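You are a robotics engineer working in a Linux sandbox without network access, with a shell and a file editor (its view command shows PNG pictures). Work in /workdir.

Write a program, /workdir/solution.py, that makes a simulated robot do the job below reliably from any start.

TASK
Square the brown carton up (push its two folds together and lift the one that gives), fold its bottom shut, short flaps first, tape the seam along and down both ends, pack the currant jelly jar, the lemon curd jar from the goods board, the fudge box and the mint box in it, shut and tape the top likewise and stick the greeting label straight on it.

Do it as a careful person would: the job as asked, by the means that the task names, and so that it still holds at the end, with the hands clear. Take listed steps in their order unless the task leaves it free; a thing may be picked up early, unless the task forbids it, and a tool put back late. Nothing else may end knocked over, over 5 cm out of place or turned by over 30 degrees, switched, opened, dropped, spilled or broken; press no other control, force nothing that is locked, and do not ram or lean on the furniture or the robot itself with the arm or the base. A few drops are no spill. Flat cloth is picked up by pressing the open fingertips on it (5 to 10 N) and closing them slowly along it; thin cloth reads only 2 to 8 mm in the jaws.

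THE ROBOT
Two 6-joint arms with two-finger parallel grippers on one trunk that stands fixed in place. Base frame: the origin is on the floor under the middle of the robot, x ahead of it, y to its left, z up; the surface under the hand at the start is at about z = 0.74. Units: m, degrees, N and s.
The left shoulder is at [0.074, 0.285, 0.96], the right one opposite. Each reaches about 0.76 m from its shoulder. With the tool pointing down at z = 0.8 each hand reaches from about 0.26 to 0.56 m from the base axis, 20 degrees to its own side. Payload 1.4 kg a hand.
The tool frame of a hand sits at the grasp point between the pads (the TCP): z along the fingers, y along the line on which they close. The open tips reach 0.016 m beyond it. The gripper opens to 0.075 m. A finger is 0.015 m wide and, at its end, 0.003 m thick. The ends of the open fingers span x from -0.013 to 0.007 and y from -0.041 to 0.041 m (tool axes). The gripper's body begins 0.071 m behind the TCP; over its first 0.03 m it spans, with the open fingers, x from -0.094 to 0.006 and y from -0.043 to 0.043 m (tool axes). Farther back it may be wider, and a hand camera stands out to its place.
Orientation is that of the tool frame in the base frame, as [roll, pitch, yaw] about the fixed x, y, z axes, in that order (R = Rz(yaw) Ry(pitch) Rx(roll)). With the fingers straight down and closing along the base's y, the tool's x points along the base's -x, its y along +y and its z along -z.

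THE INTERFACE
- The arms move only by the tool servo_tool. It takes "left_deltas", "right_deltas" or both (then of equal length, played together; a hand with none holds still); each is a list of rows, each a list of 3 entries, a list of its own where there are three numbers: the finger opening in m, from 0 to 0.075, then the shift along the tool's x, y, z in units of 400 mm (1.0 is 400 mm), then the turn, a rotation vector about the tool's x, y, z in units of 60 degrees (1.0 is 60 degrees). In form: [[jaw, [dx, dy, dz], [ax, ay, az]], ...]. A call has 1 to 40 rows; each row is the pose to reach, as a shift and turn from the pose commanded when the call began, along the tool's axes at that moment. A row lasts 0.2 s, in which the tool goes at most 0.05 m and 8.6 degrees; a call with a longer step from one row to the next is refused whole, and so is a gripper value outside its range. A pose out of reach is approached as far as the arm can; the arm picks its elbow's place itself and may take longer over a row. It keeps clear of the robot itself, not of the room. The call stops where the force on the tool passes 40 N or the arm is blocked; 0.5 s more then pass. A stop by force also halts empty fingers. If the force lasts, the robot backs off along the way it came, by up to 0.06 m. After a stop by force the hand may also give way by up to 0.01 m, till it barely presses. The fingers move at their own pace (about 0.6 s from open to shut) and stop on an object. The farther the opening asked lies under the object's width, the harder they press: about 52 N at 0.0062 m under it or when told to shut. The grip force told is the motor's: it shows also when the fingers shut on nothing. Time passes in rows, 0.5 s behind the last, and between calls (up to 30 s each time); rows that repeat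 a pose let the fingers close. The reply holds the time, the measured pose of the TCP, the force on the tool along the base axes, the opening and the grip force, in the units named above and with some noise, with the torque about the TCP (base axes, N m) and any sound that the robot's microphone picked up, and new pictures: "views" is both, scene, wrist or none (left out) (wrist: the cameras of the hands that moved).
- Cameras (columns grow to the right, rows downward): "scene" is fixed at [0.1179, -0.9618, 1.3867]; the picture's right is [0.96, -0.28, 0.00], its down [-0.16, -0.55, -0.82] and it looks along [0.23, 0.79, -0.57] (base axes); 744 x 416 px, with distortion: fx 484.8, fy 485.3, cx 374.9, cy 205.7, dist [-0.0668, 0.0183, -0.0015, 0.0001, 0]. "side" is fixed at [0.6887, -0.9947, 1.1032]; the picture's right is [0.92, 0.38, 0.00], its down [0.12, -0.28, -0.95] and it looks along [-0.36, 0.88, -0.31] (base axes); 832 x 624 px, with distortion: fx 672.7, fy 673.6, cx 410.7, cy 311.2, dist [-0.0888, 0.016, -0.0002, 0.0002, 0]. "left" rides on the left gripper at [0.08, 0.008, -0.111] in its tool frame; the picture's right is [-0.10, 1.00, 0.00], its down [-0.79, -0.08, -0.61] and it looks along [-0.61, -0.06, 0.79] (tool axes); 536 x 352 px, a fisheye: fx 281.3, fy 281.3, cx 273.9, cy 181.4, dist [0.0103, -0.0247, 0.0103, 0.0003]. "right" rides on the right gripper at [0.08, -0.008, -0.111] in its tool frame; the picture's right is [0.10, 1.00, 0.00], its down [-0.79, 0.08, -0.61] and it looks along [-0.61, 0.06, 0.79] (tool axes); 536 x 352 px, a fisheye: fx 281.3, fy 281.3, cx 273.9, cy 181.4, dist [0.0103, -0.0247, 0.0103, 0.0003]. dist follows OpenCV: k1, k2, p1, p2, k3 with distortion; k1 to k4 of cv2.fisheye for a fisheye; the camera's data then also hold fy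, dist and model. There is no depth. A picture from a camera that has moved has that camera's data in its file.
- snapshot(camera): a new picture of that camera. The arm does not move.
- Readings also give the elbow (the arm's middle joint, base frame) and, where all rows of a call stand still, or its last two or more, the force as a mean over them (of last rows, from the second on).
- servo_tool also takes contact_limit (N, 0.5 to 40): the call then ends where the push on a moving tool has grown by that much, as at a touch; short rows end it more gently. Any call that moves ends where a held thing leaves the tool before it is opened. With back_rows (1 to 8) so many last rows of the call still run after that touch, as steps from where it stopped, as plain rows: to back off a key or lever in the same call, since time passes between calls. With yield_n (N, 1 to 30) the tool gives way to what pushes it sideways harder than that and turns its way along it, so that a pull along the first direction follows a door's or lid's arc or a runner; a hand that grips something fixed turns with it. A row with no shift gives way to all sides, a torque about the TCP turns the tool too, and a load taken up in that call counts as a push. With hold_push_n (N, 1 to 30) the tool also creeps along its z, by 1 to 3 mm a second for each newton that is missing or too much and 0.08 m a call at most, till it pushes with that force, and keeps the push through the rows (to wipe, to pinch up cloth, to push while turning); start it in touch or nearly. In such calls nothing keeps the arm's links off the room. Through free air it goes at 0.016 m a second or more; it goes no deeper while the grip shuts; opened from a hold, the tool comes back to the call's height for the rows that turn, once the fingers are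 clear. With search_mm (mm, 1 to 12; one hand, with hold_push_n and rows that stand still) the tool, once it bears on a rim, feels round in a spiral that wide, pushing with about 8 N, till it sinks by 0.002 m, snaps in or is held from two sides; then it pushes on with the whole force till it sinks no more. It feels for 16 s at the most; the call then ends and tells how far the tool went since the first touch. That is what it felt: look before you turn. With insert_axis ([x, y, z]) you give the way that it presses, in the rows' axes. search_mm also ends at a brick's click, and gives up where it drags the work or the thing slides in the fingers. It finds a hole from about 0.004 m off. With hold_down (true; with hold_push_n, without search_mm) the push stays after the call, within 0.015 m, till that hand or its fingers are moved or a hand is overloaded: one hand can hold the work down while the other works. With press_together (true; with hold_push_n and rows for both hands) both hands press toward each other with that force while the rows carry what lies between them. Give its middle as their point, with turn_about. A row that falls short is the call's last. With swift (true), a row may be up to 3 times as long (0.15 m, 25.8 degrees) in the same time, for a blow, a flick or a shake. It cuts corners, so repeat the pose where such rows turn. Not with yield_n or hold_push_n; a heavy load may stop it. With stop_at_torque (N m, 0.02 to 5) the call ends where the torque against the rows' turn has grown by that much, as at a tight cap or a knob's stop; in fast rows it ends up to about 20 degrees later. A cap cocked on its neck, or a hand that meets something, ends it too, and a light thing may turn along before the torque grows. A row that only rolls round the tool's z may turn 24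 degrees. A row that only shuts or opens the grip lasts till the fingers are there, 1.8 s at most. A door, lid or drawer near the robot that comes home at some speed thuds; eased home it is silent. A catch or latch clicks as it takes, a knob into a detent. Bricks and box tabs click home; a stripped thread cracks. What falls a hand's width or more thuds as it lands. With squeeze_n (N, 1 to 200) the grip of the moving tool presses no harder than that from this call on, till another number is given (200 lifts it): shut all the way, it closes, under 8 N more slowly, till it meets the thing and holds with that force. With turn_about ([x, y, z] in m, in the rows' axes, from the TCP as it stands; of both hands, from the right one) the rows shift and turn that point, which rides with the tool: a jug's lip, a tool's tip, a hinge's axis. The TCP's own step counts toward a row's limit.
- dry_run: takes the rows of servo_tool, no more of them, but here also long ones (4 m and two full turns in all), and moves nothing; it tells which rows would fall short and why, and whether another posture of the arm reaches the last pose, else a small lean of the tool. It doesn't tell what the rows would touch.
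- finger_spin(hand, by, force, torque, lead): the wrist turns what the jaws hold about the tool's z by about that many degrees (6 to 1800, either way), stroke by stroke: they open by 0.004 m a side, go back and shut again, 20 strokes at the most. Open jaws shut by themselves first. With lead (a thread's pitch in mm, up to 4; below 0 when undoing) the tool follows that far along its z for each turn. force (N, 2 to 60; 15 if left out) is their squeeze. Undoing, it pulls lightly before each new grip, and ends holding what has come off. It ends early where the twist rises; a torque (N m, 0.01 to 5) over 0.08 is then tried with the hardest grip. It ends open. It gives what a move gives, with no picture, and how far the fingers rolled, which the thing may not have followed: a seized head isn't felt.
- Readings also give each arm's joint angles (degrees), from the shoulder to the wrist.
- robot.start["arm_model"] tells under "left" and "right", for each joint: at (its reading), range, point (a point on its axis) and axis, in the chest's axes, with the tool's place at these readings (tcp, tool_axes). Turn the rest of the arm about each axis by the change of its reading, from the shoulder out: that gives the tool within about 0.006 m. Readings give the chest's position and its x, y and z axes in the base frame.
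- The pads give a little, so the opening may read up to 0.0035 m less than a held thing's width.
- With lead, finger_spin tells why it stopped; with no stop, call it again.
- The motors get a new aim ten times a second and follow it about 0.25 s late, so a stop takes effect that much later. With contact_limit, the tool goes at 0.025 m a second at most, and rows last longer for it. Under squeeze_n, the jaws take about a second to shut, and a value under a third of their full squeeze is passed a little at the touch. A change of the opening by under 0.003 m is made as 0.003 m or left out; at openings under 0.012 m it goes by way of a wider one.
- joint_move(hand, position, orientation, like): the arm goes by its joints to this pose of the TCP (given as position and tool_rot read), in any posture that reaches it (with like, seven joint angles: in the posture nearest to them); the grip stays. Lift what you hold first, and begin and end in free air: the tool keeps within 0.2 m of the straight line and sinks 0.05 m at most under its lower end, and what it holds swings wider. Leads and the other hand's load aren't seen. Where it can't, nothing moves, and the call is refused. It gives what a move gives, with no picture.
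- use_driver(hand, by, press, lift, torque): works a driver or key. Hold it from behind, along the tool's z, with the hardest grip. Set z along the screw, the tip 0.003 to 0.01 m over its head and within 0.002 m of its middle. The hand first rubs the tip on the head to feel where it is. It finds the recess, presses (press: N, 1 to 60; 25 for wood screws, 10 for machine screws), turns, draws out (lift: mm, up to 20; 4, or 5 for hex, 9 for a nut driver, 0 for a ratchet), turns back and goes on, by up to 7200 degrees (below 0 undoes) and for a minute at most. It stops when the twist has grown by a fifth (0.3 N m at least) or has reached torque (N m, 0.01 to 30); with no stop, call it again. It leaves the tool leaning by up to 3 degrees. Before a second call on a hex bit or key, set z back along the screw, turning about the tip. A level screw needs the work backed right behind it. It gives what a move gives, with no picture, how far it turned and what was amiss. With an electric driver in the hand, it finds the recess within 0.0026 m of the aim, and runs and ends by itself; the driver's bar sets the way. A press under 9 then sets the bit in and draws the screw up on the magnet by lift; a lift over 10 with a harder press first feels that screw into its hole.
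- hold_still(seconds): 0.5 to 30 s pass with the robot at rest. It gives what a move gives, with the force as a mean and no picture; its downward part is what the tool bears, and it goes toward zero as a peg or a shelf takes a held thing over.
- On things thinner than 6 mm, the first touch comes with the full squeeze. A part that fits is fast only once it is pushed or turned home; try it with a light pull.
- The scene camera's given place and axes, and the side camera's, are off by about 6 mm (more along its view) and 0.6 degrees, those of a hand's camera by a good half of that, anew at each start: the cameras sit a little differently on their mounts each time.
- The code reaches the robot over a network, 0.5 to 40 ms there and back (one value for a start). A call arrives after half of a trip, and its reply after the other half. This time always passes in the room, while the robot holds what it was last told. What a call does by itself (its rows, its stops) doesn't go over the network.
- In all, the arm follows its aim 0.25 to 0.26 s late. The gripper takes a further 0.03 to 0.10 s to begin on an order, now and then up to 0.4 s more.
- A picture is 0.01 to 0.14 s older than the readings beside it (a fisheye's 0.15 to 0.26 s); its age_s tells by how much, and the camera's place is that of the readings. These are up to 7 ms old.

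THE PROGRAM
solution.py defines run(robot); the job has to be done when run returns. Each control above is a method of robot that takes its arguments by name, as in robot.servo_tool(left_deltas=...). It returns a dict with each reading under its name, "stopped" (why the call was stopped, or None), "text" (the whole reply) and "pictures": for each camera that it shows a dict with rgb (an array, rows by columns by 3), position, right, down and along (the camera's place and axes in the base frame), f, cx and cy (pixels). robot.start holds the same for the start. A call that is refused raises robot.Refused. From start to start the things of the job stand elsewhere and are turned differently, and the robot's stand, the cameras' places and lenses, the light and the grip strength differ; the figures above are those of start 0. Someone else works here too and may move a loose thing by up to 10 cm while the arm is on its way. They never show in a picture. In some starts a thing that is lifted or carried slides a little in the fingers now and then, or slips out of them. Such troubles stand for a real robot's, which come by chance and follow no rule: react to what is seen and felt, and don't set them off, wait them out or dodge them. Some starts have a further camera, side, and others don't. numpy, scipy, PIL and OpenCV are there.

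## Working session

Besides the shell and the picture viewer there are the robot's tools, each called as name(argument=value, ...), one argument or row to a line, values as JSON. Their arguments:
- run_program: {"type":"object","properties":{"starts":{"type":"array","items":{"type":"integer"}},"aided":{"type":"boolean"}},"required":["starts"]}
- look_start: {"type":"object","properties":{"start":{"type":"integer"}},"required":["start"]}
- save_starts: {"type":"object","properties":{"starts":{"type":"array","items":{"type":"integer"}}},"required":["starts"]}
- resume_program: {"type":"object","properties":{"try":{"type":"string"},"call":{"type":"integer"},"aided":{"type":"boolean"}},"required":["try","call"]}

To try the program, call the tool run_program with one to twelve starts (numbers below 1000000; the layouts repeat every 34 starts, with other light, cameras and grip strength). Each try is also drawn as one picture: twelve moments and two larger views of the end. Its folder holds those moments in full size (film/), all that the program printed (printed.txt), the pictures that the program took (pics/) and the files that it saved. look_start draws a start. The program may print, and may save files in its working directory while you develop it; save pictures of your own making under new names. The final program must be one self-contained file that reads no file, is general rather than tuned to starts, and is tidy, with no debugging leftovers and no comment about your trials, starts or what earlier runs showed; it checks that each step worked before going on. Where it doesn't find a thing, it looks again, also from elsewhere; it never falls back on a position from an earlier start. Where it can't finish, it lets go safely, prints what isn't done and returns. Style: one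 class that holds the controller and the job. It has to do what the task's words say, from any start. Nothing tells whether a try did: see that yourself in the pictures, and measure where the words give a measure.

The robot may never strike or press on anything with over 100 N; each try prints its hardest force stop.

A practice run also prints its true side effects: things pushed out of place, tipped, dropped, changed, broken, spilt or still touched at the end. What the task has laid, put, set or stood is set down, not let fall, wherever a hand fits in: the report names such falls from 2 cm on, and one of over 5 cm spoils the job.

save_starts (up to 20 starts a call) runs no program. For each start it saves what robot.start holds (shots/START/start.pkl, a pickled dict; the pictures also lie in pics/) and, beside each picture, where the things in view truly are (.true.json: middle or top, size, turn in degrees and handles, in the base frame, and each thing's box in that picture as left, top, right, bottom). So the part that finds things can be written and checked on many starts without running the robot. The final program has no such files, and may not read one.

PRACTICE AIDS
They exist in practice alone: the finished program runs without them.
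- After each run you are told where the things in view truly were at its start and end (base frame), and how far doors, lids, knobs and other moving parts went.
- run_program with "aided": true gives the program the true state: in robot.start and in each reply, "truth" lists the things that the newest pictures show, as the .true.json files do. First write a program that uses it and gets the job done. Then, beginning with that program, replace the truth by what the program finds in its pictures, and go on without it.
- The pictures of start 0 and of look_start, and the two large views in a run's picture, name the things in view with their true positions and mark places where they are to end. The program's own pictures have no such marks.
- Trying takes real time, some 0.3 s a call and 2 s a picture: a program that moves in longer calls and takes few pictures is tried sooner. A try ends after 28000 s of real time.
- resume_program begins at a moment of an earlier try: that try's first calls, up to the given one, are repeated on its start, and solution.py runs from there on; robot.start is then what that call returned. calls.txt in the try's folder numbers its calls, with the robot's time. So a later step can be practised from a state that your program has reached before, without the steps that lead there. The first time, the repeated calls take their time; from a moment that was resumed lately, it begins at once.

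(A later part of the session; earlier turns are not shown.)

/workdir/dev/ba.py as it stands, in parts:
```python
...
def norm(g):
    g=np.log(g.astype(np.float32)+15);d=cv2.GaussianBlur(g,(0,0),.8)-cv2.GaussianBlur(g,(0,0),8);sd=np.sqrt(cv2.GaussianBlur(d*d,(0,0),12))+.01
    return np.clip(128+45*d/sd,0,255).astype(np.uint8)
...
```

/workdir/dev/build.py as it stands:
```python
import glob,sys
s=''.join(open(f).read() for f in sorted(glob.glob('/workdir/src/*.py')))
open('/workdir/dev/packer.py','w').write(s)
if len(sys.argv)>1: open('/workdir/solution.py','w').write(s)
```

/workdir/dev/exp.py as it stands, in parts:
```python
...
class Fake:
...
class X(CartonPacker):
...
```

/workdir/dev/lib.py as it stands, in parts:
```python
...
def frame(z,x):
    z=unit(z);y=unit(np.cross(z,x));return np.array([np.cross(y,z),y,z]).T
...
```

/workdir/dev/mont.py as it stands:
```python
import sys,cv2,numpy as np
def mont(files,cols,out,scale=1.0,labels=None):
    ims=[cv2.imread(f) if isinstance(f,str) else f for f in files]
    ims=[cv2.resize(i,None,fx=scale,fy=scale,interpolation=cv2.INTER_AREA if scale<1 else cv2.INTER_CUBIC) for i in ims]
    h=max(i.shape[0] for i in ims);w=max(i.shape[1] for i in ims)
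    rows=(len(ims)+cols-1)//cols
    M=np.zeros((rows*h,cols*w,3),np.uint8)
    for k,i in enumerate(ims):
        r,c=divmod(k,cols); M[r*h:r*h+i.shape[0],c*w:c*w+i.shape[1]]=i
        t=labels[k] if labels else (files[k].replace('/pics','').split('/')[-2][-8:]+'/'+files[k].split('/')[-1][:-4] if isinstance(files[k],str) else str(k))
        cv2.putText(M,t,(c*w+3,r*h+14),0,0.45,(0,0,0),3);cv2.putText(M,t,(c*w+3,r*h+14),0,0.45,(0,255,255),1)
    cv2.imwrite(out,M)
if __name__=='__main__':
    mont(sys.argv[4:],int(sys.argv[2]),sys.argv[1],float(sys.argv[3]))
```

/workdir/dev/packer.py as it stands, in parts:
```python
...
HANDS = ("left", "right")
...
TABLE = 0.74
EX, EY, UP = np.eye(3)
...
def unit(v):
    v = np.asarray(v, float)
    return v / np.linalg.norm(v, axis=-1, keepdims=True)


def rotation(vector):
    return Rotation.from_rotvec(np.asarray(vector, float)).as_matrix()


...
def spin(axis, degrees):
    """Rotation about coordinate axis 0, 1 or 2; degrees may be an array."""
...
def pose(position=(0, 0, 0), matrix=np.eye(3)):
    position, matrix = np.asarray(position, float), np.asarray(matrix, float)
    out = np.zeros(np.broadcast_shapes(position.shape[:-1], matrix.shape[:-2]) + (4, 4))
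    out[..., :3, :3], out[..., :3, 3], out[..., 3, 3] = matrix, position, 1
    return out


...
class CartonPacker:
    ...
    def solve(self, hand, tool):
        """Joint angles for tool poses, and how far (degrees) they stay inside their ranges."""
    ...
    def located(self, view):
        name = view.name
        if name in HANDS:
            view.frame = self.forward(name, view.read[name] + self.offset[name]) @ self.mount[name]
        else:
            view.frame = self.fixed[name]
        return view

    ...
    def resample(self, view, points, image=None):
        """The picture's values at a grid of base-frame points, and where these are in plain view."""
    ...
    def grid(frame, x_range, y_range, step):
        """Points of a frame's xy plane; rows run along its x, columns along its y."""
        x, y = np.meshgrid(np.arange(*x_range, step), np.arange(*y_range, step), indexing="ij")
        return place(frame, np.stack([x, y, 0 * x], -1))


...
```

View /workdir/tmp/m1.png

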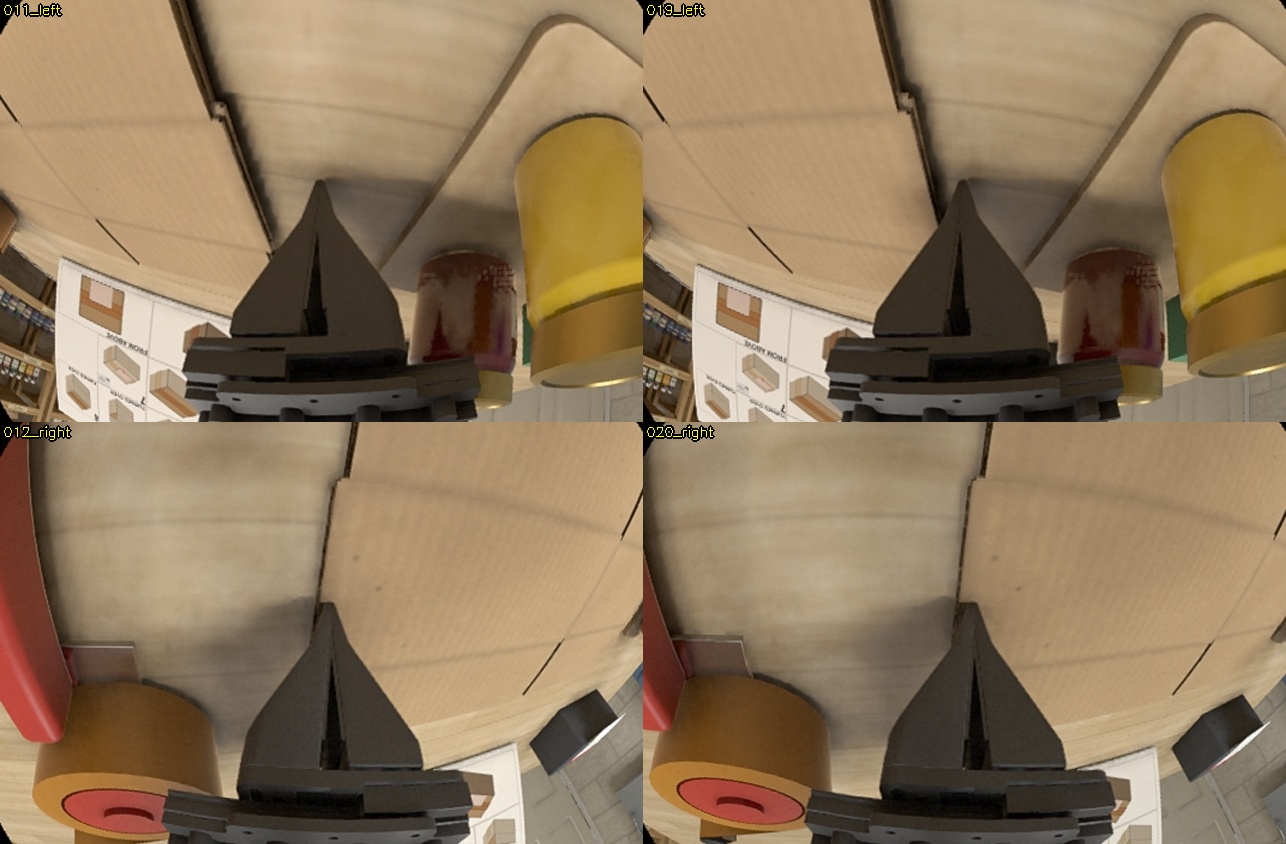

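```bash
cd /workdir; cat > src/40_cal.py <<'E'
    # ------------------------------------------------------------------ calibration

    def features(self, view):
        """Corner features of a picture as taken and as flattened onto the table: (rays, descriptors) each."""
        grey = cv2.cvtColor(view.rgb, cv2.COLOR_RGB2GRAY)
        sift, step = cv2.SIFT_create(1500, contrastThreshold=0.02), 0.0015
        points = self.grid(pose(TABLE * UP), (0.15, 1.0), (-0.8, 0.5), step)
        flat, seen = self.resample(view, points, grey)
        seen &= unit(points - view.frame[:3, 3])[..., 2] < -0.45
        flat = np.log(flat.astype(np.float32) + 15)
        flat = cv2.GaussianBlur(flat, (0, 0), 0.8) - cv2.GaussianBlur(flat, (0, 0), 8)
        flat = np.clip(128 + 45 * flat / (np.sqrt(cv2.GaussianBlur(flat * flat, (0, 0), 12)) + 0.01), 0, 255)
        found = []
        for image, mask in ((grey, view.mask), (flat.astype(np.uint8), seen.astype(np.uint8))):
            keys, descriptors = sift.detectAndCompute(image, cv2.erode(mask, np.ones((7, 7))))
            if len(keys) < 3:
                found.append(None)
                continue
            uv = np.array([key.pt for key in keys]) - 0.25
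            rays = self.rays(view, uv) if image is grey else unit(
                points[0, 0] + np.c_[uv[:, 1], uv[:, 0], 0 * uv[:, 0]] * step - view.frame[:3, 3])
            found.append((rays @ view.frame[:3, :3], descriptors))
        return found

    def matches(self, views):
        """Indices of two views and the two rays, in camera axes, for every feature they share."""
        features, matcher, rows = [self.features(view) for view in views], cv2.BFMatcher(), []
        for i, j in itertools.combinations(range(len(views)), 2):
            if np.linalg.norm(views[i].frame[:3, 3] - views[j].frame[:3, 3]) < 0.02:
                continue
            for a, b in zip(features[i], features[j]):
                if a is not None and b is not None:
                    rows += [(i, j, *a[0][m.queryIdx], *b[0][m.trainIdx])
                             for m, second in matcher.knnMatch(a[1], b[1], k=2) if m.distance < 0.7 * second.distance]
        rows = np.array(rows).reshape(-1, 8)
        return rows[:, 0].astype(int), rows[:, 1].astype(int), rows[:, 2:5], rows[:, 5:]

    def calibrate(self, views, found=None):
        """Fit joint offsets, camera mounts and the fixed cameras' poses to what the pictures share."""
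        first, second, rays_a, rays_b = found or self.matches(views)
        names = list(self.fixed)
        mount, fixed = dict(self.mount), dict(self.fixed)
        spread = np.r_[np.tile(np.r_[np.radians([0.8, 0.6, 0.6, 3, 3, 4]), [0.002] * 3, [0.004] * 3], 2),
                       np.tile([0.004, 0.004, 0.008, 0.007, 0.007, 0.007], len(names)),
                       np.tile([0.0007] * 3 + [0.002] * 3, len(views))]

        def adopt(x):
            small = lambda p: pose(p[:3], rotation(p[3:]))
            parts = (x * spread).reshape(-1, 6)
            for k, hand in enumerate(HANDS):
                self.offset[hand], self.mount[hand] = parts[2 * k], mount[hand] @ small(parts[2 * k + 1])
            for name, part in zip(names, parts[4:]):
                self.fixed[name] = fixed[name] @ small(part)
            return np.array([self.located(view).frame @ small(part * (view.name in HANDS))
                             for view, part in zip(views, parts[4 + len(names):])])

        def gaps(frames):
            """For each match: the angle by which the rays miss each other, and by which they miss the table."""
            a = np.einsum("nij,nj->ni", frames[first, :3, :3], rays_a)
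            b = np.einsum("nij,nj->ni", frames[second, :3, :3], rays_b)
            pa, pb = frames[first, :3, 3], frames[second, :3, 3]
            na, nb = np.cross(pb - pa, a), np.cross(pb - pa, b)
            skew = (na * b).sum(1) / np.sqrt((na * na).sum(1) + (nb * nb).sum(1))
            far_a, far_b = ((TABLE - p[:, 2]) / np.minimum(r[:, 2], -0.05) for p, r in ((pa, a), (pb, b)))
            along = unit((pb - pa) * [1, 1, 0] + 1e-9)
            apart = ((pa + a * far_a[:, None] - pb - b * far_b[:, None]) * along).sum(1)
            return skew, apart / np.hypot(far_a / a[:, 2], far_b / b[:, 2]), pa + a * far_a[:, None]

        x = np.zeros(len(spread))
        pair = first * len(views) + second
        for scale in (0.04, 0.03, 0.02, 0.015, 0.01, 0.007, 0.005, 0.003, 0.002, 0.0015, 0.0015, 0.0015):
            frames = adopt(x)
            skew, _, _ = gaps(frames)
            weight = (np.abs(skew) < 5 * scale) / (1 + (skew / scale) ** 2)
            weight /= scale * np.sqrt(1 + np.bincount(pair, weight ** 2)[pair] / 30)
            slopes = np.array([(gaps(adopt(x + 0.01 * e))[0] - skew) * 100 for e in np.eye(len(x))]).T * weight[:, None]
            x -= np.linalg.solve(slopes.T @ slopes + np.eye(len(x)), slopes.T @ (skew * weight) + x)
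        agree = np.abs(gaps(adopt(x))[0]) < 0.003
        return {name: int(sum(agree[(first == k) | (second == k)].sum() for k, view in enumerate(views) if view.name == name))
                for name in list(HANDS) + names}

E
cat > dev/t3.py <<'E'
import sys;sys.path.insert(0,'/workdir/dev')
from exp import *
from mont import mont
import time,json,glob,os
ims=[]
for s in(3,12):
    log=pickle.load(open(f'runs/009_start{s}/calib.pkl','rb'));T={}
    for f in glob.glob(f'shots/{s}/pics/*.true.json'):T.update({t['name']:t for t in json.load(open(f))['things']})
    c=T['brown carton'];F=pose(np.r_[c['centre'][:2],.75],spin(2,c['yaw']))
    for N in(50,14):
        x=X(Fake(s));V=[x.view(n,x.robot.start['pictures'][n]) for n in('scene','side')]
        for k in range(0,N,2):
            x.reply=log[k][1]
            V+=[x.view(l[0],l[2]) for l in log[k:k+2]]
        fn=f'tmp/match{s}_{N}.pkl';t=time.time()
        if not os.path.exists(fn):pickle.dump(x.matches(V),open(fn,'wb'))
        m0=dict(x.mount);print(s,N,x.calibrate(V,pickle.load(open(fn,'rb'))),time.time()-t)
        for h in HANDS:print('  ',np.degrees(x.offset[h]).round(2),((x.mount[h]-m0[h])[:3,3]*1000).round(1))
        for h in('left','right','scene'):
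            A=0;W=0
            for v in V:
                if v.name!=h:continue
                P=x.grid(F,(-.14,.29),(-.16,.16),.001);im,ok=x.resample(v,P);w=ok*(unit(P-v.frame[:3,3])[...,2]<-.5)
                A=A+im*w[...,None].astype(float);W=W+w
            im=(A/np.maximum(W,1)[...,None]).astype(np.uint8)[...,::-1].copy()
            for a in(-.105,.255):
                for b in(-.125,.125):cv2.drawMarker(im,(round((b+.16)*1000),round((a+.14)*1000)),(255,0,0),0,16)
            ims.append(im)
mont(ims,6,'tmp/m1.png',1)
E
python3 dev/t3.py
```

```text
3 50 {'left': 27928, 'right': 25389, 'scene': 1779, 'side': 1002} 174.15763449668884
   [ 1.72  0.59 -0.36 -4.1  -1.75 -2.29] [ 1.9  4.1 -2.2]
   [-1.88  0.84  0.11  1.2   0.7  -7.44] [ 0.8 -0.2  2.3]
3 14 {'left': 1585, 'right': 2104, 'scene': 566, 'side': 331} 16.27487564086914
   [ 0.72  0.07  0.37 -4.19 -1.81 -2.38] [ 3.3  3.5 -2.8]
   [-0.94  0.69  0.08  1.19  0.69 -7.51] [-0.3 -0.   4.9]
12 50 {'left': 11942, 'right': 24638, 'scene': 885, 'side': 413} 179.96140813827515
   [ 0.63 -0.09 -0.13  2.86  1.96  3.73] [ 2.9  0.5 -7.4]
   [-0.91  0.11  0.11  3.15 -2.59 -1.31] [  5.2  -0.  -10.6]
12 14 {'left': 817, 'right': 1837, 'scene': 276, 'side': 130} 15.323553562164307
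   [ 0.35 -0.29  0.46  2.49  1.84  3.74] [ 1.7  0.6 -3.6]
   [-0.63  0.31 -0.18  3.27 -2.47 -1.36] [ 4.1 -0.1 -5.8]
```

View /workdir/tmp/m1.png

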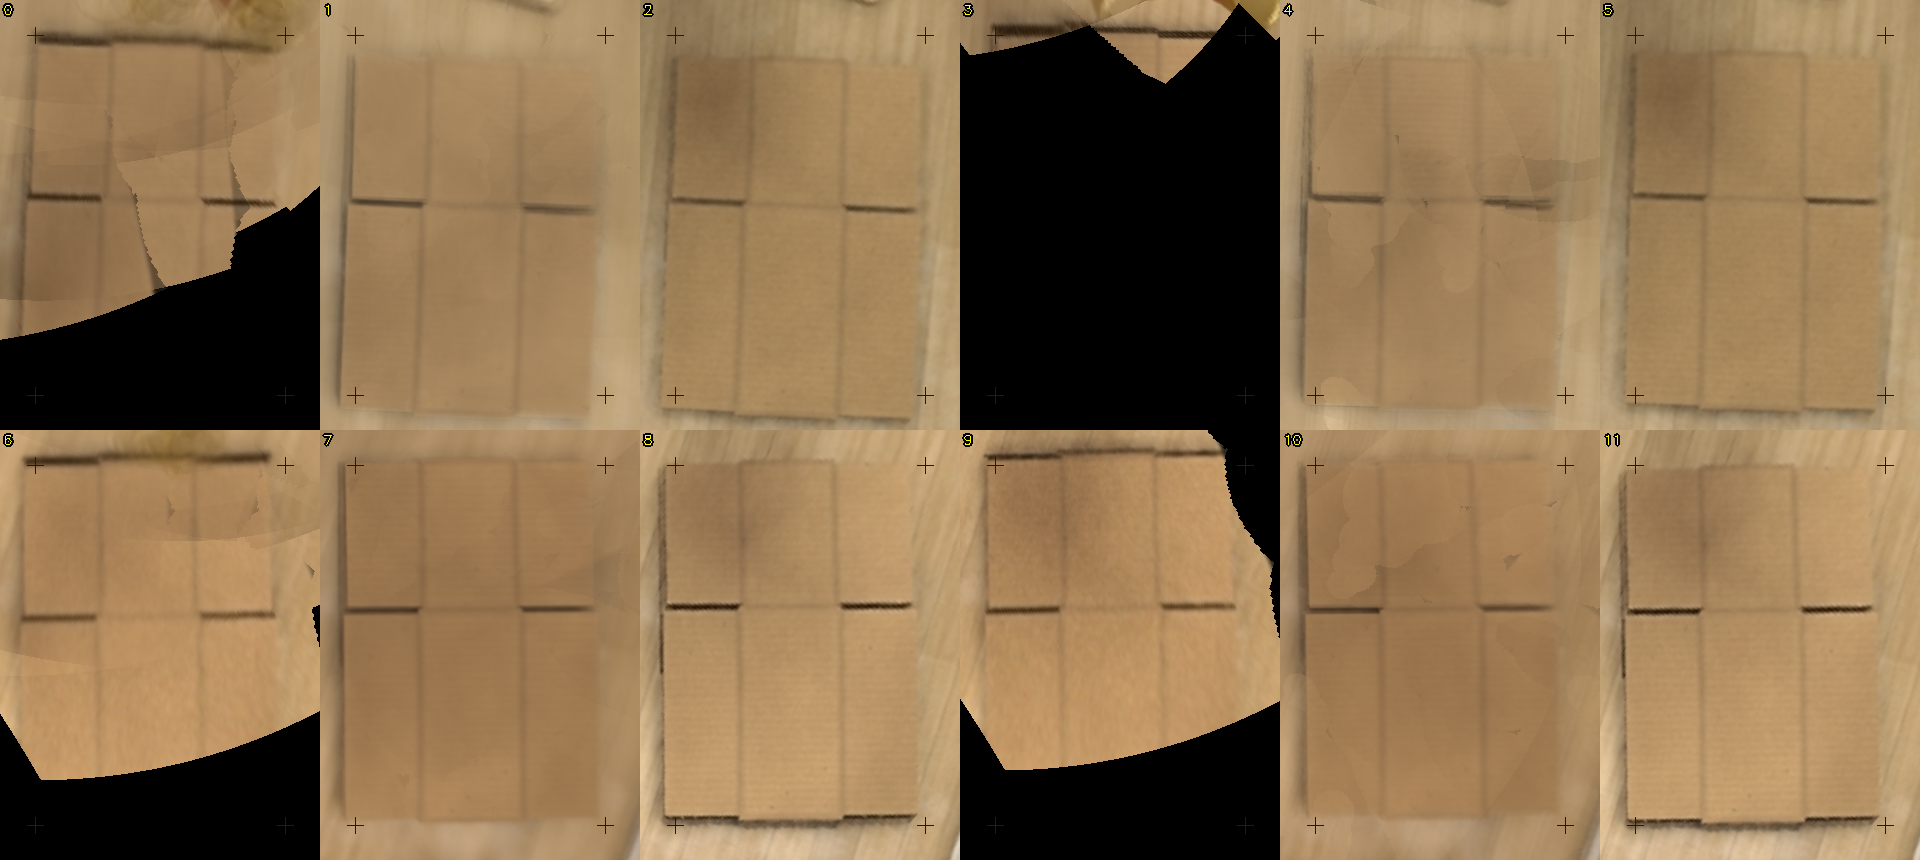

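```bash
cd /workdir; ls; wc -l src/* dev/*.py; cat src/00_head.py
```

```text
dev
pics
runs
shots
solution.py
src
start0
tmp
  138 src/00_head.py
  178 src/10_kin.py
  129 src/20_move.py
   92 src/30_cam.py
   81 src/40_cal.py
    3 src/99_tail.py
   34 dev/ba.py
   36 dev/ba2.py
   33 dev/ba3.py
    4 dev/build.py
   56 dev/exp.py
  186 dev/lib.py
   14 dev/mont.py
  621 dev/packer.py
   13 dev/show.py
   12 dev/t1.py
   16 dev/t2.py
   29 dev/t3.py
   15 dev/tab.py
 1690 total
"""Erect, tape, pack, seal and label a carton with a two-armed robot.

All planning is done in true base coordinates. The joint readings carry constant offsets, which are
measured from overlapping pictures at the outset and are taken out of every reading and command.
"""
import itertools
from types import SimpleNamespace

import cv2
import numpy as np
from scipy.optimize import least_squares
from scipy.spatial.transform import Rotation

HANDS = ("left", "right")
SIDE = {"left": -1.0, "right": 1.0}
TABLE = 0.74
EX, EY, UP = np.eye(3)
DOWN = np.diag([-1.0, 1.0, -1.0])

# The arm: link lengths (m), the forearm's crook, the TCP seen from the wrist's centre, joint ranges.
UPPER_ARM, FOREARM, WRIST, CROOK = 0.264, 0.2522, 0.074, np.radians(13.76)
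SHOULDER_OUT, SHOULDER_Z = 0.02, 0.96
WRIST_TO_TCP = np.array([0.044, 0.0, 0.1662])
JOINT_RANGE = np.radians([[-148, 173], [-88, 118], [2, 175], [-88, 88], [2, 178], [-118, 118]])
JOINT_STIFFNESS = np.array([80.0, 80.0, 80.0, 10.0, 10.0, 10.0])
JOINT_LAG = np.radians([0.17, 0.45, 0.43, 0.33, 0.3, 0.3])
TIP = 0.015
OPEN = 0.075


class Unfinished(Exception):
    """A step did not work and cannot be mended."""


def unit(v):
    v = np.asarray(v, float)
    return v / np.linalg.norm(v, axis=-1, keepdims=True)


def rotation(vector):
    return Rotation.from_rotvec(np.asarray(vector, float)).as_matrix()


def rotvec(matrix):
    return Rotation.from_matrix(matrix).as_rotvec()


def spin(axis, degrees):
    """Rotation about coordinate axis 0, 1 or 2; degrees may be an array."""
    a = np.radians(degrees)
    out = np.zeros(np.shape(a) + (3, 3))
    i, j = (axis + 1) % 3, (axis + 2) % 3
    out[..., axis, axis] = 1
    out[..., i, i] = out[..., j, j] = np.cos(a)
    out[..., j, i] = np.sin(a)
    out[..., i, j] = -np.sin(a)
    return out


def pose(position=(0, 0, 0), matrix=np.eye(3)):
    position, matrix = np.asarray(position, float), np.asarray(matrix, float)
    out = np.zeros(np.broadcast_shapes(position.shape[:-1], matrix.shape[:-2]) + (4, 4))
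    out[..., :3, :3], out[..., :3, 3], out[..., 3, 3] = matrix, position, 1
    return out


def inverse(frame):
    return np.linalg.inv(frame)


def place(frame, points):
    """Points given in a frame, in the frame's parent."""
    return np.asarray(points, float) @ frame[:3, :3].T + frame[:3, 3]


def shifted(frame, by):
    out = np.array(frame)
    out[..., :3, 3] += by
    return out


def blend(a, b, t):
    turn = rotation(rotvec(b[:3, :3] @ a[:3, :3].T) * t)
    return pose(a[:3, 3] + (b[:3, 3] - a[:3, 3]) * t, turn @ a[:3, :3])


def aim(z, x):
    """Tool axes with the fingers along z and the flat side as near to x as that allows."""
    z = unit(z)
    y = unit(np.cross(z, x))
    return np.stack([np.cross(y, z), y, np.broadcast_to(z, y.shape)], -1)


def attitude(yaw=0.0, pitch=0.0, roll=0.0, lean=0.0):
    """Tool axes: fingers down, pitched toward the heading yaw, leaned sideways, rolled about themselves."""
    return spin(2, yaw) @ spin(1, -np.asarray(pitch)) @ spin(0, lean) @ DOWN @ spin(2, roll)


def tip_at(point, axes):
    """Tool pose that has the fingertips at a point."""
    return pose(np.asarray(point, float) - TIP * axes[..., 2], axes)


def heading(v):
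    return np.degrees(np.arctan2(v[1], v[0]))


def wrap(degrees, period=360.0):
    return (degrees + period / 2) % period - period / 2


def block(frame, size, rounding=0.0):
    """An obstacle: a box about a frame, its upright edges rounded."""
    return SimpleNamespace(frame=frame, half=np.asarray(size, float) / 2, rounding=rounding)


class CartonPacker:
    """The controller and the job."""

    def __init__(self, robot):
        self.robot = robot
        self.reply = robot.start
        self.base = {h: np.array([0.06, -0.3 * SIDE[h], 0.0]) for h in HANDS}
        self.offset = {h: np.zeros(6) for h in HANDS}
        self.sent = {h: self.read_pose(h) for h in HANDS}
        self.goal = {h: self.joints(h) for h in HANDS}
        self.trim = {h: np.zeros(6) for h in HANDS}
        self.sense = {h: np.zeros(6) for h in HANDS}
        self.jaw = {h: OPEN for h in HANDS}
        self.load = {h: None for h in HANDS}
        self.mount = {}
        self.fixed = {}
        self.obstacles = {
            "table": block(pose([0.6, 0, TABLE - 0.1]), [0.9, 2.0, 0.2]),
            "plate": block(pose([0.04, 0, 0.851]), [0.24, 0.98, 0.052]),
            "mast": block(pose([0.0, 0, 1.3]), [0.07, 0.07, 0.9], 0.035),
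        }
```

```bash
cd /workdir; cat src/10_kin.py src/20_move.py
```

```text
    # ------------------------------------------------------------------ kinematics

    def chain(self, hand, q):
        """Tool pose, joint places and joint axes for joint angles of any leading shape."""
        q = np.asarray(q, float)
        side, d = SIDE[hand], np.degrees(q)
        turn = spin(2, side * d[..., 0])
        out, across = turn[..., 0], turn[..., 1]

        def link(length, angle):
            return length * (np.sin(angle)[..., None] * out + np.cos(angle)[..., None] * UP)

        shoulder = self.base[hand] + SHOULDER_OUT * out + SHOULDER_Z * UP
        elbow = shoulder + link(UPPER_ARM, q[..., 1])
        wrist = elbow + link(FOREARM, q[..., 1] + q[..., 2] - CROOK)
        centre = wrist + link(WRIST, q[..., 1:4].sum(-1))
        pitched = turn @ spin(1, d[..., 1:4].sum(-1) - 180)
        axes = pitched @ spin(0, side * (90 - d[..., 4])) @ DOWN @ spin(2, side * d[..., 5])
        places = np.stack([shoulder - SHOULDER_OUT * out, shoulder, elbow, wrist, centre, centre], -2)
        turns = np.stack([side * turn[..., 2], across, across, across, -side * pitched[..., 0], side * axes[..., 2]], -2)
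        return pose(centre + axes @ WRIST_TO_TCP, axes), places, turns

    def forward(self, hand, q):
        return self.chain(hand, q)[0]

    def solve(self, hand, tool):
        """Joint angles for tool poses, and how far (degrees) they stay inside their ranges."""
        side, axes = SIDE[hand], tool[..., :3, :3]
        centre = tool[..., :3, 3] - axes @ WRIST_TO_TCP - self.base[hand]
        azimuth = np.arctan2(centre[..., 1], centre[..., 0])
        local = np.swapaxes(spin(2, np.degrees(azimuth)), -1, -2) @ axes
        q5 = np.arccos(np.clip(side * local[..., 1, 2], -1, 1))
        pitch = np.arctan2(local[..., 0, 2], local[..., 2, 2]) % (2 * np.pi)
        r = np.hypot(centre[..., 0], centre[..., 1]) - SHOULDER_OUT - WRIST * np.sin(pitch)
        z = centre[..., 2] - SHOULDER_Z - WRIST * np.cos(pitch)
        cosine = (r * r + z * z - UPPER_ARM ** 2 - FOREARM ** 2) / (2 * UPPER_ARM * FOREARM)
        bend = np.arccos(np.clip(cosine, -1, 1))
        q2 = np.arctan2(r, z) - np.arctan2(FOREARM * np.sin(bend), UPPER_ARM + FOREARM * np.cos(bend))
        rest = spin(1, np.degrees(pitch) - 180) @ spin(0, side * (90 - np.degrees(q5))) @ DOWN
        roll = np.swapaxes(rest, -1, -2) @ local
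        q6 = side * np.arctan2(roll[..., 1, 0], roll[..., 0, 0])
        q = np.stack([side * azimuth, q2, bend + CROOK, pitch - q2 - bend - CROOK, q5, q6], -1)
        read = q - self.offset[hand]
        low = np.maximum(JOINT_RANGE[:, 0], np.radians([-148, -88, 30, -88, 12, -118]))
        high = np.minimum(JOINT_RANGE[:, 1], np.radians([173, 118, 175, 88, 168, 118]))
        margin = np.degrees(np.minimum(read - low, high - read).min(-1))
        return q, margin - 200 * np.maximum(cosine - 1, 0)

    def jacobian(self, hand, q):
        tool, places, turns = self.chain(hand, q)
        return np.vstack([np.cross(turns, tool[:3, 3] - places).T, turns.T])

    def read_pose(self, hand):
        turn = Rotation.from_euler("xyz", self.reply[hand + "_tool_rot"], degrees=True)
        return pose(self.reply[hand + "_position"], turn.as_matrix())

    def joints(self, hand):
        """True joint angles now."""
        return self.solve(hand, self.read_pose(hand))[0] + self.offset[hand]

    def tool(self, hand):
        """True tool pose now."""
        return self.forward(hand, self.joints(hand))

    def aimed(self, hand):
        """The tool pose last asked for."""
        return self.forward(hand, self.goal[hand])

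    def width(self, hand):
        return self.reply[hand + "_width"]

    # ------------------------------------------------------------------ clearance

    @staticmethod
    def hand_balls(jaw):
        """Balls (x, y, z, radius in tool axes) that cover the gripper; the fingertips come first."""
        finger = [(0, 0.0015, 0.012, 0.003), (-0.004, 0.0015, 0.004, 0.004), (0.002, 0.002, -0.008, 0.004),
                  (-0.018, 0.002, -0.008, 0.004), (0, 0.003, -0.022, 0.006), (-0.015, 0.003, -0.022, 0.006),
                  (-0.031, 0.003, -0.022, 0.006)]
        finger += [(x, 0.009, -0.04, 0.009) for x in (-0.003, -0.025, -0.047)]
        finger += [(x, 0.019, -0.058, 0.01) for x in np.linspace(-0.004, -0.084, 5)]
        balls = [(x, s * (jaw / 2 + y), z, r) for x, y, z, r in finger for s in (-1, 1)]
        balls += [(x, y, -0.07, 0.012) for x in np.linspace(-0.006, -0.082, 4) for y in (-0.032, 0, 0.032)]
        balls += [(-0.085, 0, -0.097, 0.015)] + [(-0.044, 0, z, 0.031) for z in (-0.1, -0.13, -0.16)]
        balls += [(x, 0, -0.122, 0.009) for x in (0, 0.02, 0.04, 0.06)] + [(0.087, 0, -0.12, 0.02)]
        return np.array(balls)

    def arm_balls(self, hand, q, jaw=None, skip=0):
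        """Centres and radii of balls that cover the hand, its load and the arm."""
        tool, places, turns = self.chain(hand, q)
        local = self.hand_balls(self.jaw[hand] if jaw is None else jaw)[skip:]
        if self.load[hand] is not None:
            local = np.vstack([local, self.load[hand].balls])
        centres = np.einsum("...ij,nj->...ni", tool[..., :3, :3], local[:, :3]) + tool[..., None, :3, 3]
        shoulder, elbow, wrist, centre = (places[..., i, :] for i in range(1, 5))
        motor = -SIDE[hand] * turns[..., 4, :]
        arm = [(centre + 0.045 * motor, 0.036), (centre + 0.068 * motor, 0.035), (wrist, 0.045),
               ((wrist + centre) / 2, 0.035), ((shoulder + elbow) / 2, 0.04)]
        arm += [(elbow + (wrist - elbow) * t, 0.05) for t in (0, 0.25, 0.5, 0.75)]
        return (np.concatenate([centres, np.stack([p for p, _ in arm], -2)], -2),
                np.r_[local[:, 3], [r for _, r in arm]])

    @staticmethod
    def distance(points, box):
        p = np.abs((points - box.frame[:3, 3]) @ box.frame[:3, :3]) - box.half
        flat = p[..., :2] + box.rounding
        flat = np.linalg.norm(np.maximum(flat, 0), axis=-1) + np.minimum(flat.max(-1), 0) - box.rounding
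        return np.hypot(np.maximum(flat, 0), np.maximum(p[..., 2], 0)) + np.minimum(np.maximum(flat, p[..., 2]), 0)

    def clearance(self, hand, q, jaw=None, skip=0, ignore=(), other=True, extra=()):
        """Least distance of an arm from the obstacles and the other arm; skip leaves out the first balls."""
        centres, radii = self.arm_balls(hand, q, jaw, skip)
        boxes = [box for name, box in self.obstacles.items() if not name.startswith(tuple(ignore))]
        gap = np.min([(self.distance(centres, box) - radii).min(-1) for box in boxes + list(extra)], 0)
        if other is not False:
            mate = HANDS[1 - HANDS.index(hand)]
            theirs, sizes = self.arm_balls(mate, self.goal[mate] if other is True else other, skip=14)
            big, large = radii > 0.009, sizes > 0.009
            apart = np.linalg.norm(centres[..., big, None, :] - theirs[..., None, large, :], axis=-1)
            gap = np.minimum(gap, (apart - radii[big, None] - sizes[large]).min((-1, -2)) - 0.01)
        return gap

    def choose(self, hand, tools, cost=0.0, enough=0.02, **options):
        """Index and worth (m of clearance, roughly) of the best of several pose sequences [option, step]."""
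        q, margin = self.solve(hand, tools)
        margin = margin.min(-1)
        jump = np.degrees(np.abs(np.diff(q, axis=1)).max((1, 2))) if q.shape[1] > 1 else 0 * margin
        worth = np.minimum(margin - 10, 0) * 0.0015 - cost - (margin < 1.5) - (jump > 120)
        best, best_worth = int(np.argmax(worth)), -np.inf
        order = np.argsort(-worth)
        for start in range(0, len(order), 40):
            part = order[start:start + 40]
            if worth[part[0]] + enough <= best_worth:
                break
            total = worth[part] + np.minimum(self.clearance(hand, q[part], **options).min(-1), enough)
            if total.max() > best_worth:
                best, best_worth = int(part[np.argmax(total)]), total.max()
        return best, best_worth + np.broadcast_to(cost, worth.shape)[best]

    def route(self, hand, target, **options):
        """Joint-space corners of a clear way from the present goal to the target joints."""
        start = self.goal[hand]
        ends = self.clearance(hand, np.array([start, target]), **options)
        rng = np.random.default_rng(0)

        def shortfall(corners):
            q = np.vstack([np.linspace(a, b, int(np.abs(b - a).max() / 0.05) + 2) for a, b in zip(corners, corners[1:])])
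            tips = self.forward(hand, q)[:, :3, 3]
            want = np.minimum.reduce([np.full(len(q), 0.025),
                                      ends[0] - 0.001 + 0.2 * np.linalg.norm(tips - tips[0], axis=1),
                                      ends[1] - 0.001 + 0.2 * np.linalg.norm(tips - tips[-1], axis=1)])
            return (want - self.clearance(hand, q, **options)).max()

        def backed_off(q, back, up):
            tool = self.forward(hand, q)
            moved, margin = self.solve(hand, shifted(tool, up * UP - back * tool[:3, 2]))
            return moved if margin > 1 else q

        def candidates():
            yield [start, target]
            steps = [(0, 0.04), (0.04, 0), (0.03, 0.08), (0.1, 0), (0.04, 0.15), (0.06, 0.24)]
            for a, b in sorted(itertools.product(steps, steps), key=lambda ab: sum(ab[0]) + sum(ab[1])):
                yield [start, backed_off(start, *a), backed_off(target, *b), target]
            for _ in range(500):
                first, last = (backed_off(q, *steps[rng.integers(len(steps))]) for q in (start, target))
                via = first + (last - first) * rng.uniform(0, 1, 6) + rng.normal(0, 0.3, 6) - [0, 0.3, 0, 0, 0, 0]
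                if self.solve(hand, self.forward(hand, via))[1] > 4:
                    yield [start, first, via, last, target]

        best = (np.inf, None)
        for corners in candidates():
            best = min(best, (shortfall(corners), corners), key=lambda found: found[0])
            if best[0] <= 0:
                break
        if best[0] > 0.015:
            raise Unfinished(f"the {hand} arm has no clear way")
        return best[1]

    # ------------------------------------------------------------------ motion

    def command(self, hand, q):
        """The pose to send so that the soft arm comes to rest at the true joint angles q."""
        q = q - self.offset[hand] + self.trim[hand] + JOINT_LAG * self.sense[hand]
        if self.load[hand] is not None:
            q = q + self.load[hand].mass * self.sag(hand, q, self.load[hand].centre)
        return self.forward(hand, np.clip(q, JOINT_RANGE[:, 0] + 0.01, JOINT_RANGE[:, 1] - 0.01))

    def sag(self, hand, q, centre):
        """Joint offsets that bear one kilogram at a point of the tool."""
        tool, places, turns = self.chain(hand, q)
        return 9.81 * np.cross(turns, place(tool, centre) - places)[:, 2] / JOINT_STIFFNESS

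    def play(self, paths, hold=0, **options):
        """Run joint paths of equal length, a row for each entry; False if the robot stopped short."""
        rows = {}
        for hand, path in paths.items():
            rows[hand], last = [], self.goal[hand]
            for q in list(path) + [path[-1]] * hold:
                self.sense[hand] = np.clip(self.sense[hand] + (q - last) / JOINT_LAG, -1, 1)
                rows[hand].append(self.command(hand, q))
                last = q
        rows = self.thinned(rows)
        count = len(next(iter(rows.values())))
        size = -(-count // -(-count // 40))
        for first in range(0, count, size):
            deltas = {}
            for hand, poses in rows.items():
                local = inverse(self.sent[hand]) @ np.array(poses[first:first + size])
                deltas[hand + "_deltas"] = [
                    [float(self.jaw[hand]), (t[:3, 3] / 0.4).tolist(), (np.degrees(rotvec(t[:3, :3])) / 60).tolist()]
                    for t in local]
            self.reply = self.robot.servo_tool(**deltas, **options)
            if self.reply["stopped"] or "out of reach" in self.reply["text"]:
                self.resync(rows)
                return False
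            for hand in rows:
                self.sent[hand] = rows[hand][first:first + size][-1]
        for hand, path in paths.items():
            self.goal[hand] = path[-1]
        return True

    def thinned(self, rows):
        """The same rows with more put in wherever a step is longer than the robot takes."""
        out = {hand: [] for hand in rows}
        last = {hand: self.sent[hand] for hand in rows}
        for step in zip(*rows.values()):
            step = dict(zip(rows, step))
            count = max(self.row_count(last[hand], step[hand], 0.245, 42) for hand in rows)
            for hand in rows:
                out[hand] += [blend(last[hand], step[hand], (i + 1) / count) for i in range(count)]
            last = step
        return out

    @staticmethod
    def row_count(a, b, speed, turn_speed):
        shift = np.linalg.norm(b[:3, 3] - a[:3, 3]) / speed
        turn = np.degrees(np.linalg.norm(rotvec(b[:3, :3] @ a[:3, :3].T))) / turn_speed
        return max(1, int(np.ceil(max(shift, turn) / 0.2 - 1e-6)))

    def resync(self, hands):
        """After a stop the robot's aim is about where the arm stands."""
        for hand in hands:
            self.sent[hand], self.goal[hand] = self.read_pose(hand), self.joints(hand)
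            self.trim[hand], self.sense[hand] = np.zeros(6), np.zeros(6)

    def line(self, left=None, right=None, speed=0.1, turn_speed=35, **options):
        """Move through tool poses in straight pieces; given both, the hands keep in step."""
        stops = {h: np.reshape(p, (-1, 4, 4)) for h, p in zip(HANDS, (left, right)) if p is not None}
        paths, last = {h: [] for h in stops}, {h: self.aimed(h) for h in stops}
        for step in zip(*stops.values()):
            step = dict(zip(stops, step))
            count = max(self.row_count(last[h], step[h], speed, turn_speed) for h in stops)
            for h in stops:
                q, margin = self.solve(h, np.array([blend(last[h], step[h], (i + 1) / count) for i in range(count)]))
                if margin.min() < -6:
                    raise Unfinished(f"a place is out of the {h} arm's reach")
                paths[h] += list(q)
            last = step
        return self.play(paths, **options)

    def sweep(self, corners, speed=0.22, **options):
        """Move one or both arms through joint-space corners."""
        paths = {}
        for hand, points in corners.items():
            q = np.vstack([np.linspace(a, b, 30)[1:] for a, b in zip(points, points[1:])])
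            q = np.vstack([points[0], q])
            tools = self.forward(hand, q)
            shift = np.linalg.norm(np.diff(tools[:, :3, 3], axis=0), axis=1) / speed
            turn = np.linalg.norm(rotvec(tools[1:, :3, :3] @ np.swapaxes(tools[:-1, :3, :3], 1, 2)), axis=1) / 0.68
            paths[hand] = (q, np.r_[0, np.cumsum(np.maximum(shift, turn) + 1e-9)])
        count = int(max(clock[-1] for _, clock in paths.values()) / 0.2) + 1
        return self.play({hand: np.array([np.interp(np.linspace(0, clock[-1], count + 1)[1:], clock, q[:, j])
                                          for j in range(6)]).T for hand, (q, clock) in paths.items()}, **options)

    def go(self, hand, tool, jaw=None, speed=0.22, hold=0, **options):
        """Bring a hand to a pose by a way that keeps clear of all obstacles."""
        target, margin = self.solve(hand, tool)
        if margin < -2:
            raise Unfinished(f"a place is out of the {hand} arm's reach")
        widest = self.jaw[hand] if jaw is None else max(jaw, self.jaw[hand])
        corners = self.route(hand, target, jaw=widest, **options)
        self.jaw[hand] = self.jaw[hand] if jaw is None else jaw
        self.trim[hand] = np.zeros(6)
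        if not self.sweep({hand: corners}, speed, hold=hold):
            raise Unfinished(f"the {hand} arm was stopped on its way")

    def settle(self, *hands, within=0.0015, tries=3):
        """Trim the commands of free hands until they stand where they were asked to."""
        for _ in range(tries):
            off = [h for h in hands if np.linalg.norm(self.miss(h)) > within]
            if not off:
                return
            for hand in off:
                error = self.goal[hand] - self.joints(hand)
                self.trim[hand] += error
                self.sense[hand] = np.where(np.abs(error) > 0.4 * JOINT_LAG, np.sign(error), self.sense[hand])
            self.play({hand: [self.goal[hand]] for hand in off}, hold=1)

    def miss(self, hand):
        """How far the tool stands from where it was asked to."""
        return self.tool(hand)[:3, 3] - self.aimed(hand)[:3, 3]

    def grip(self, hand, jaw, rows=4, **options):
        self.jaw[hand] = jaw
        self.play({hand: [self.goal[hand]]}, hold=rows - 1, **options)
        return self.width(hand)
```

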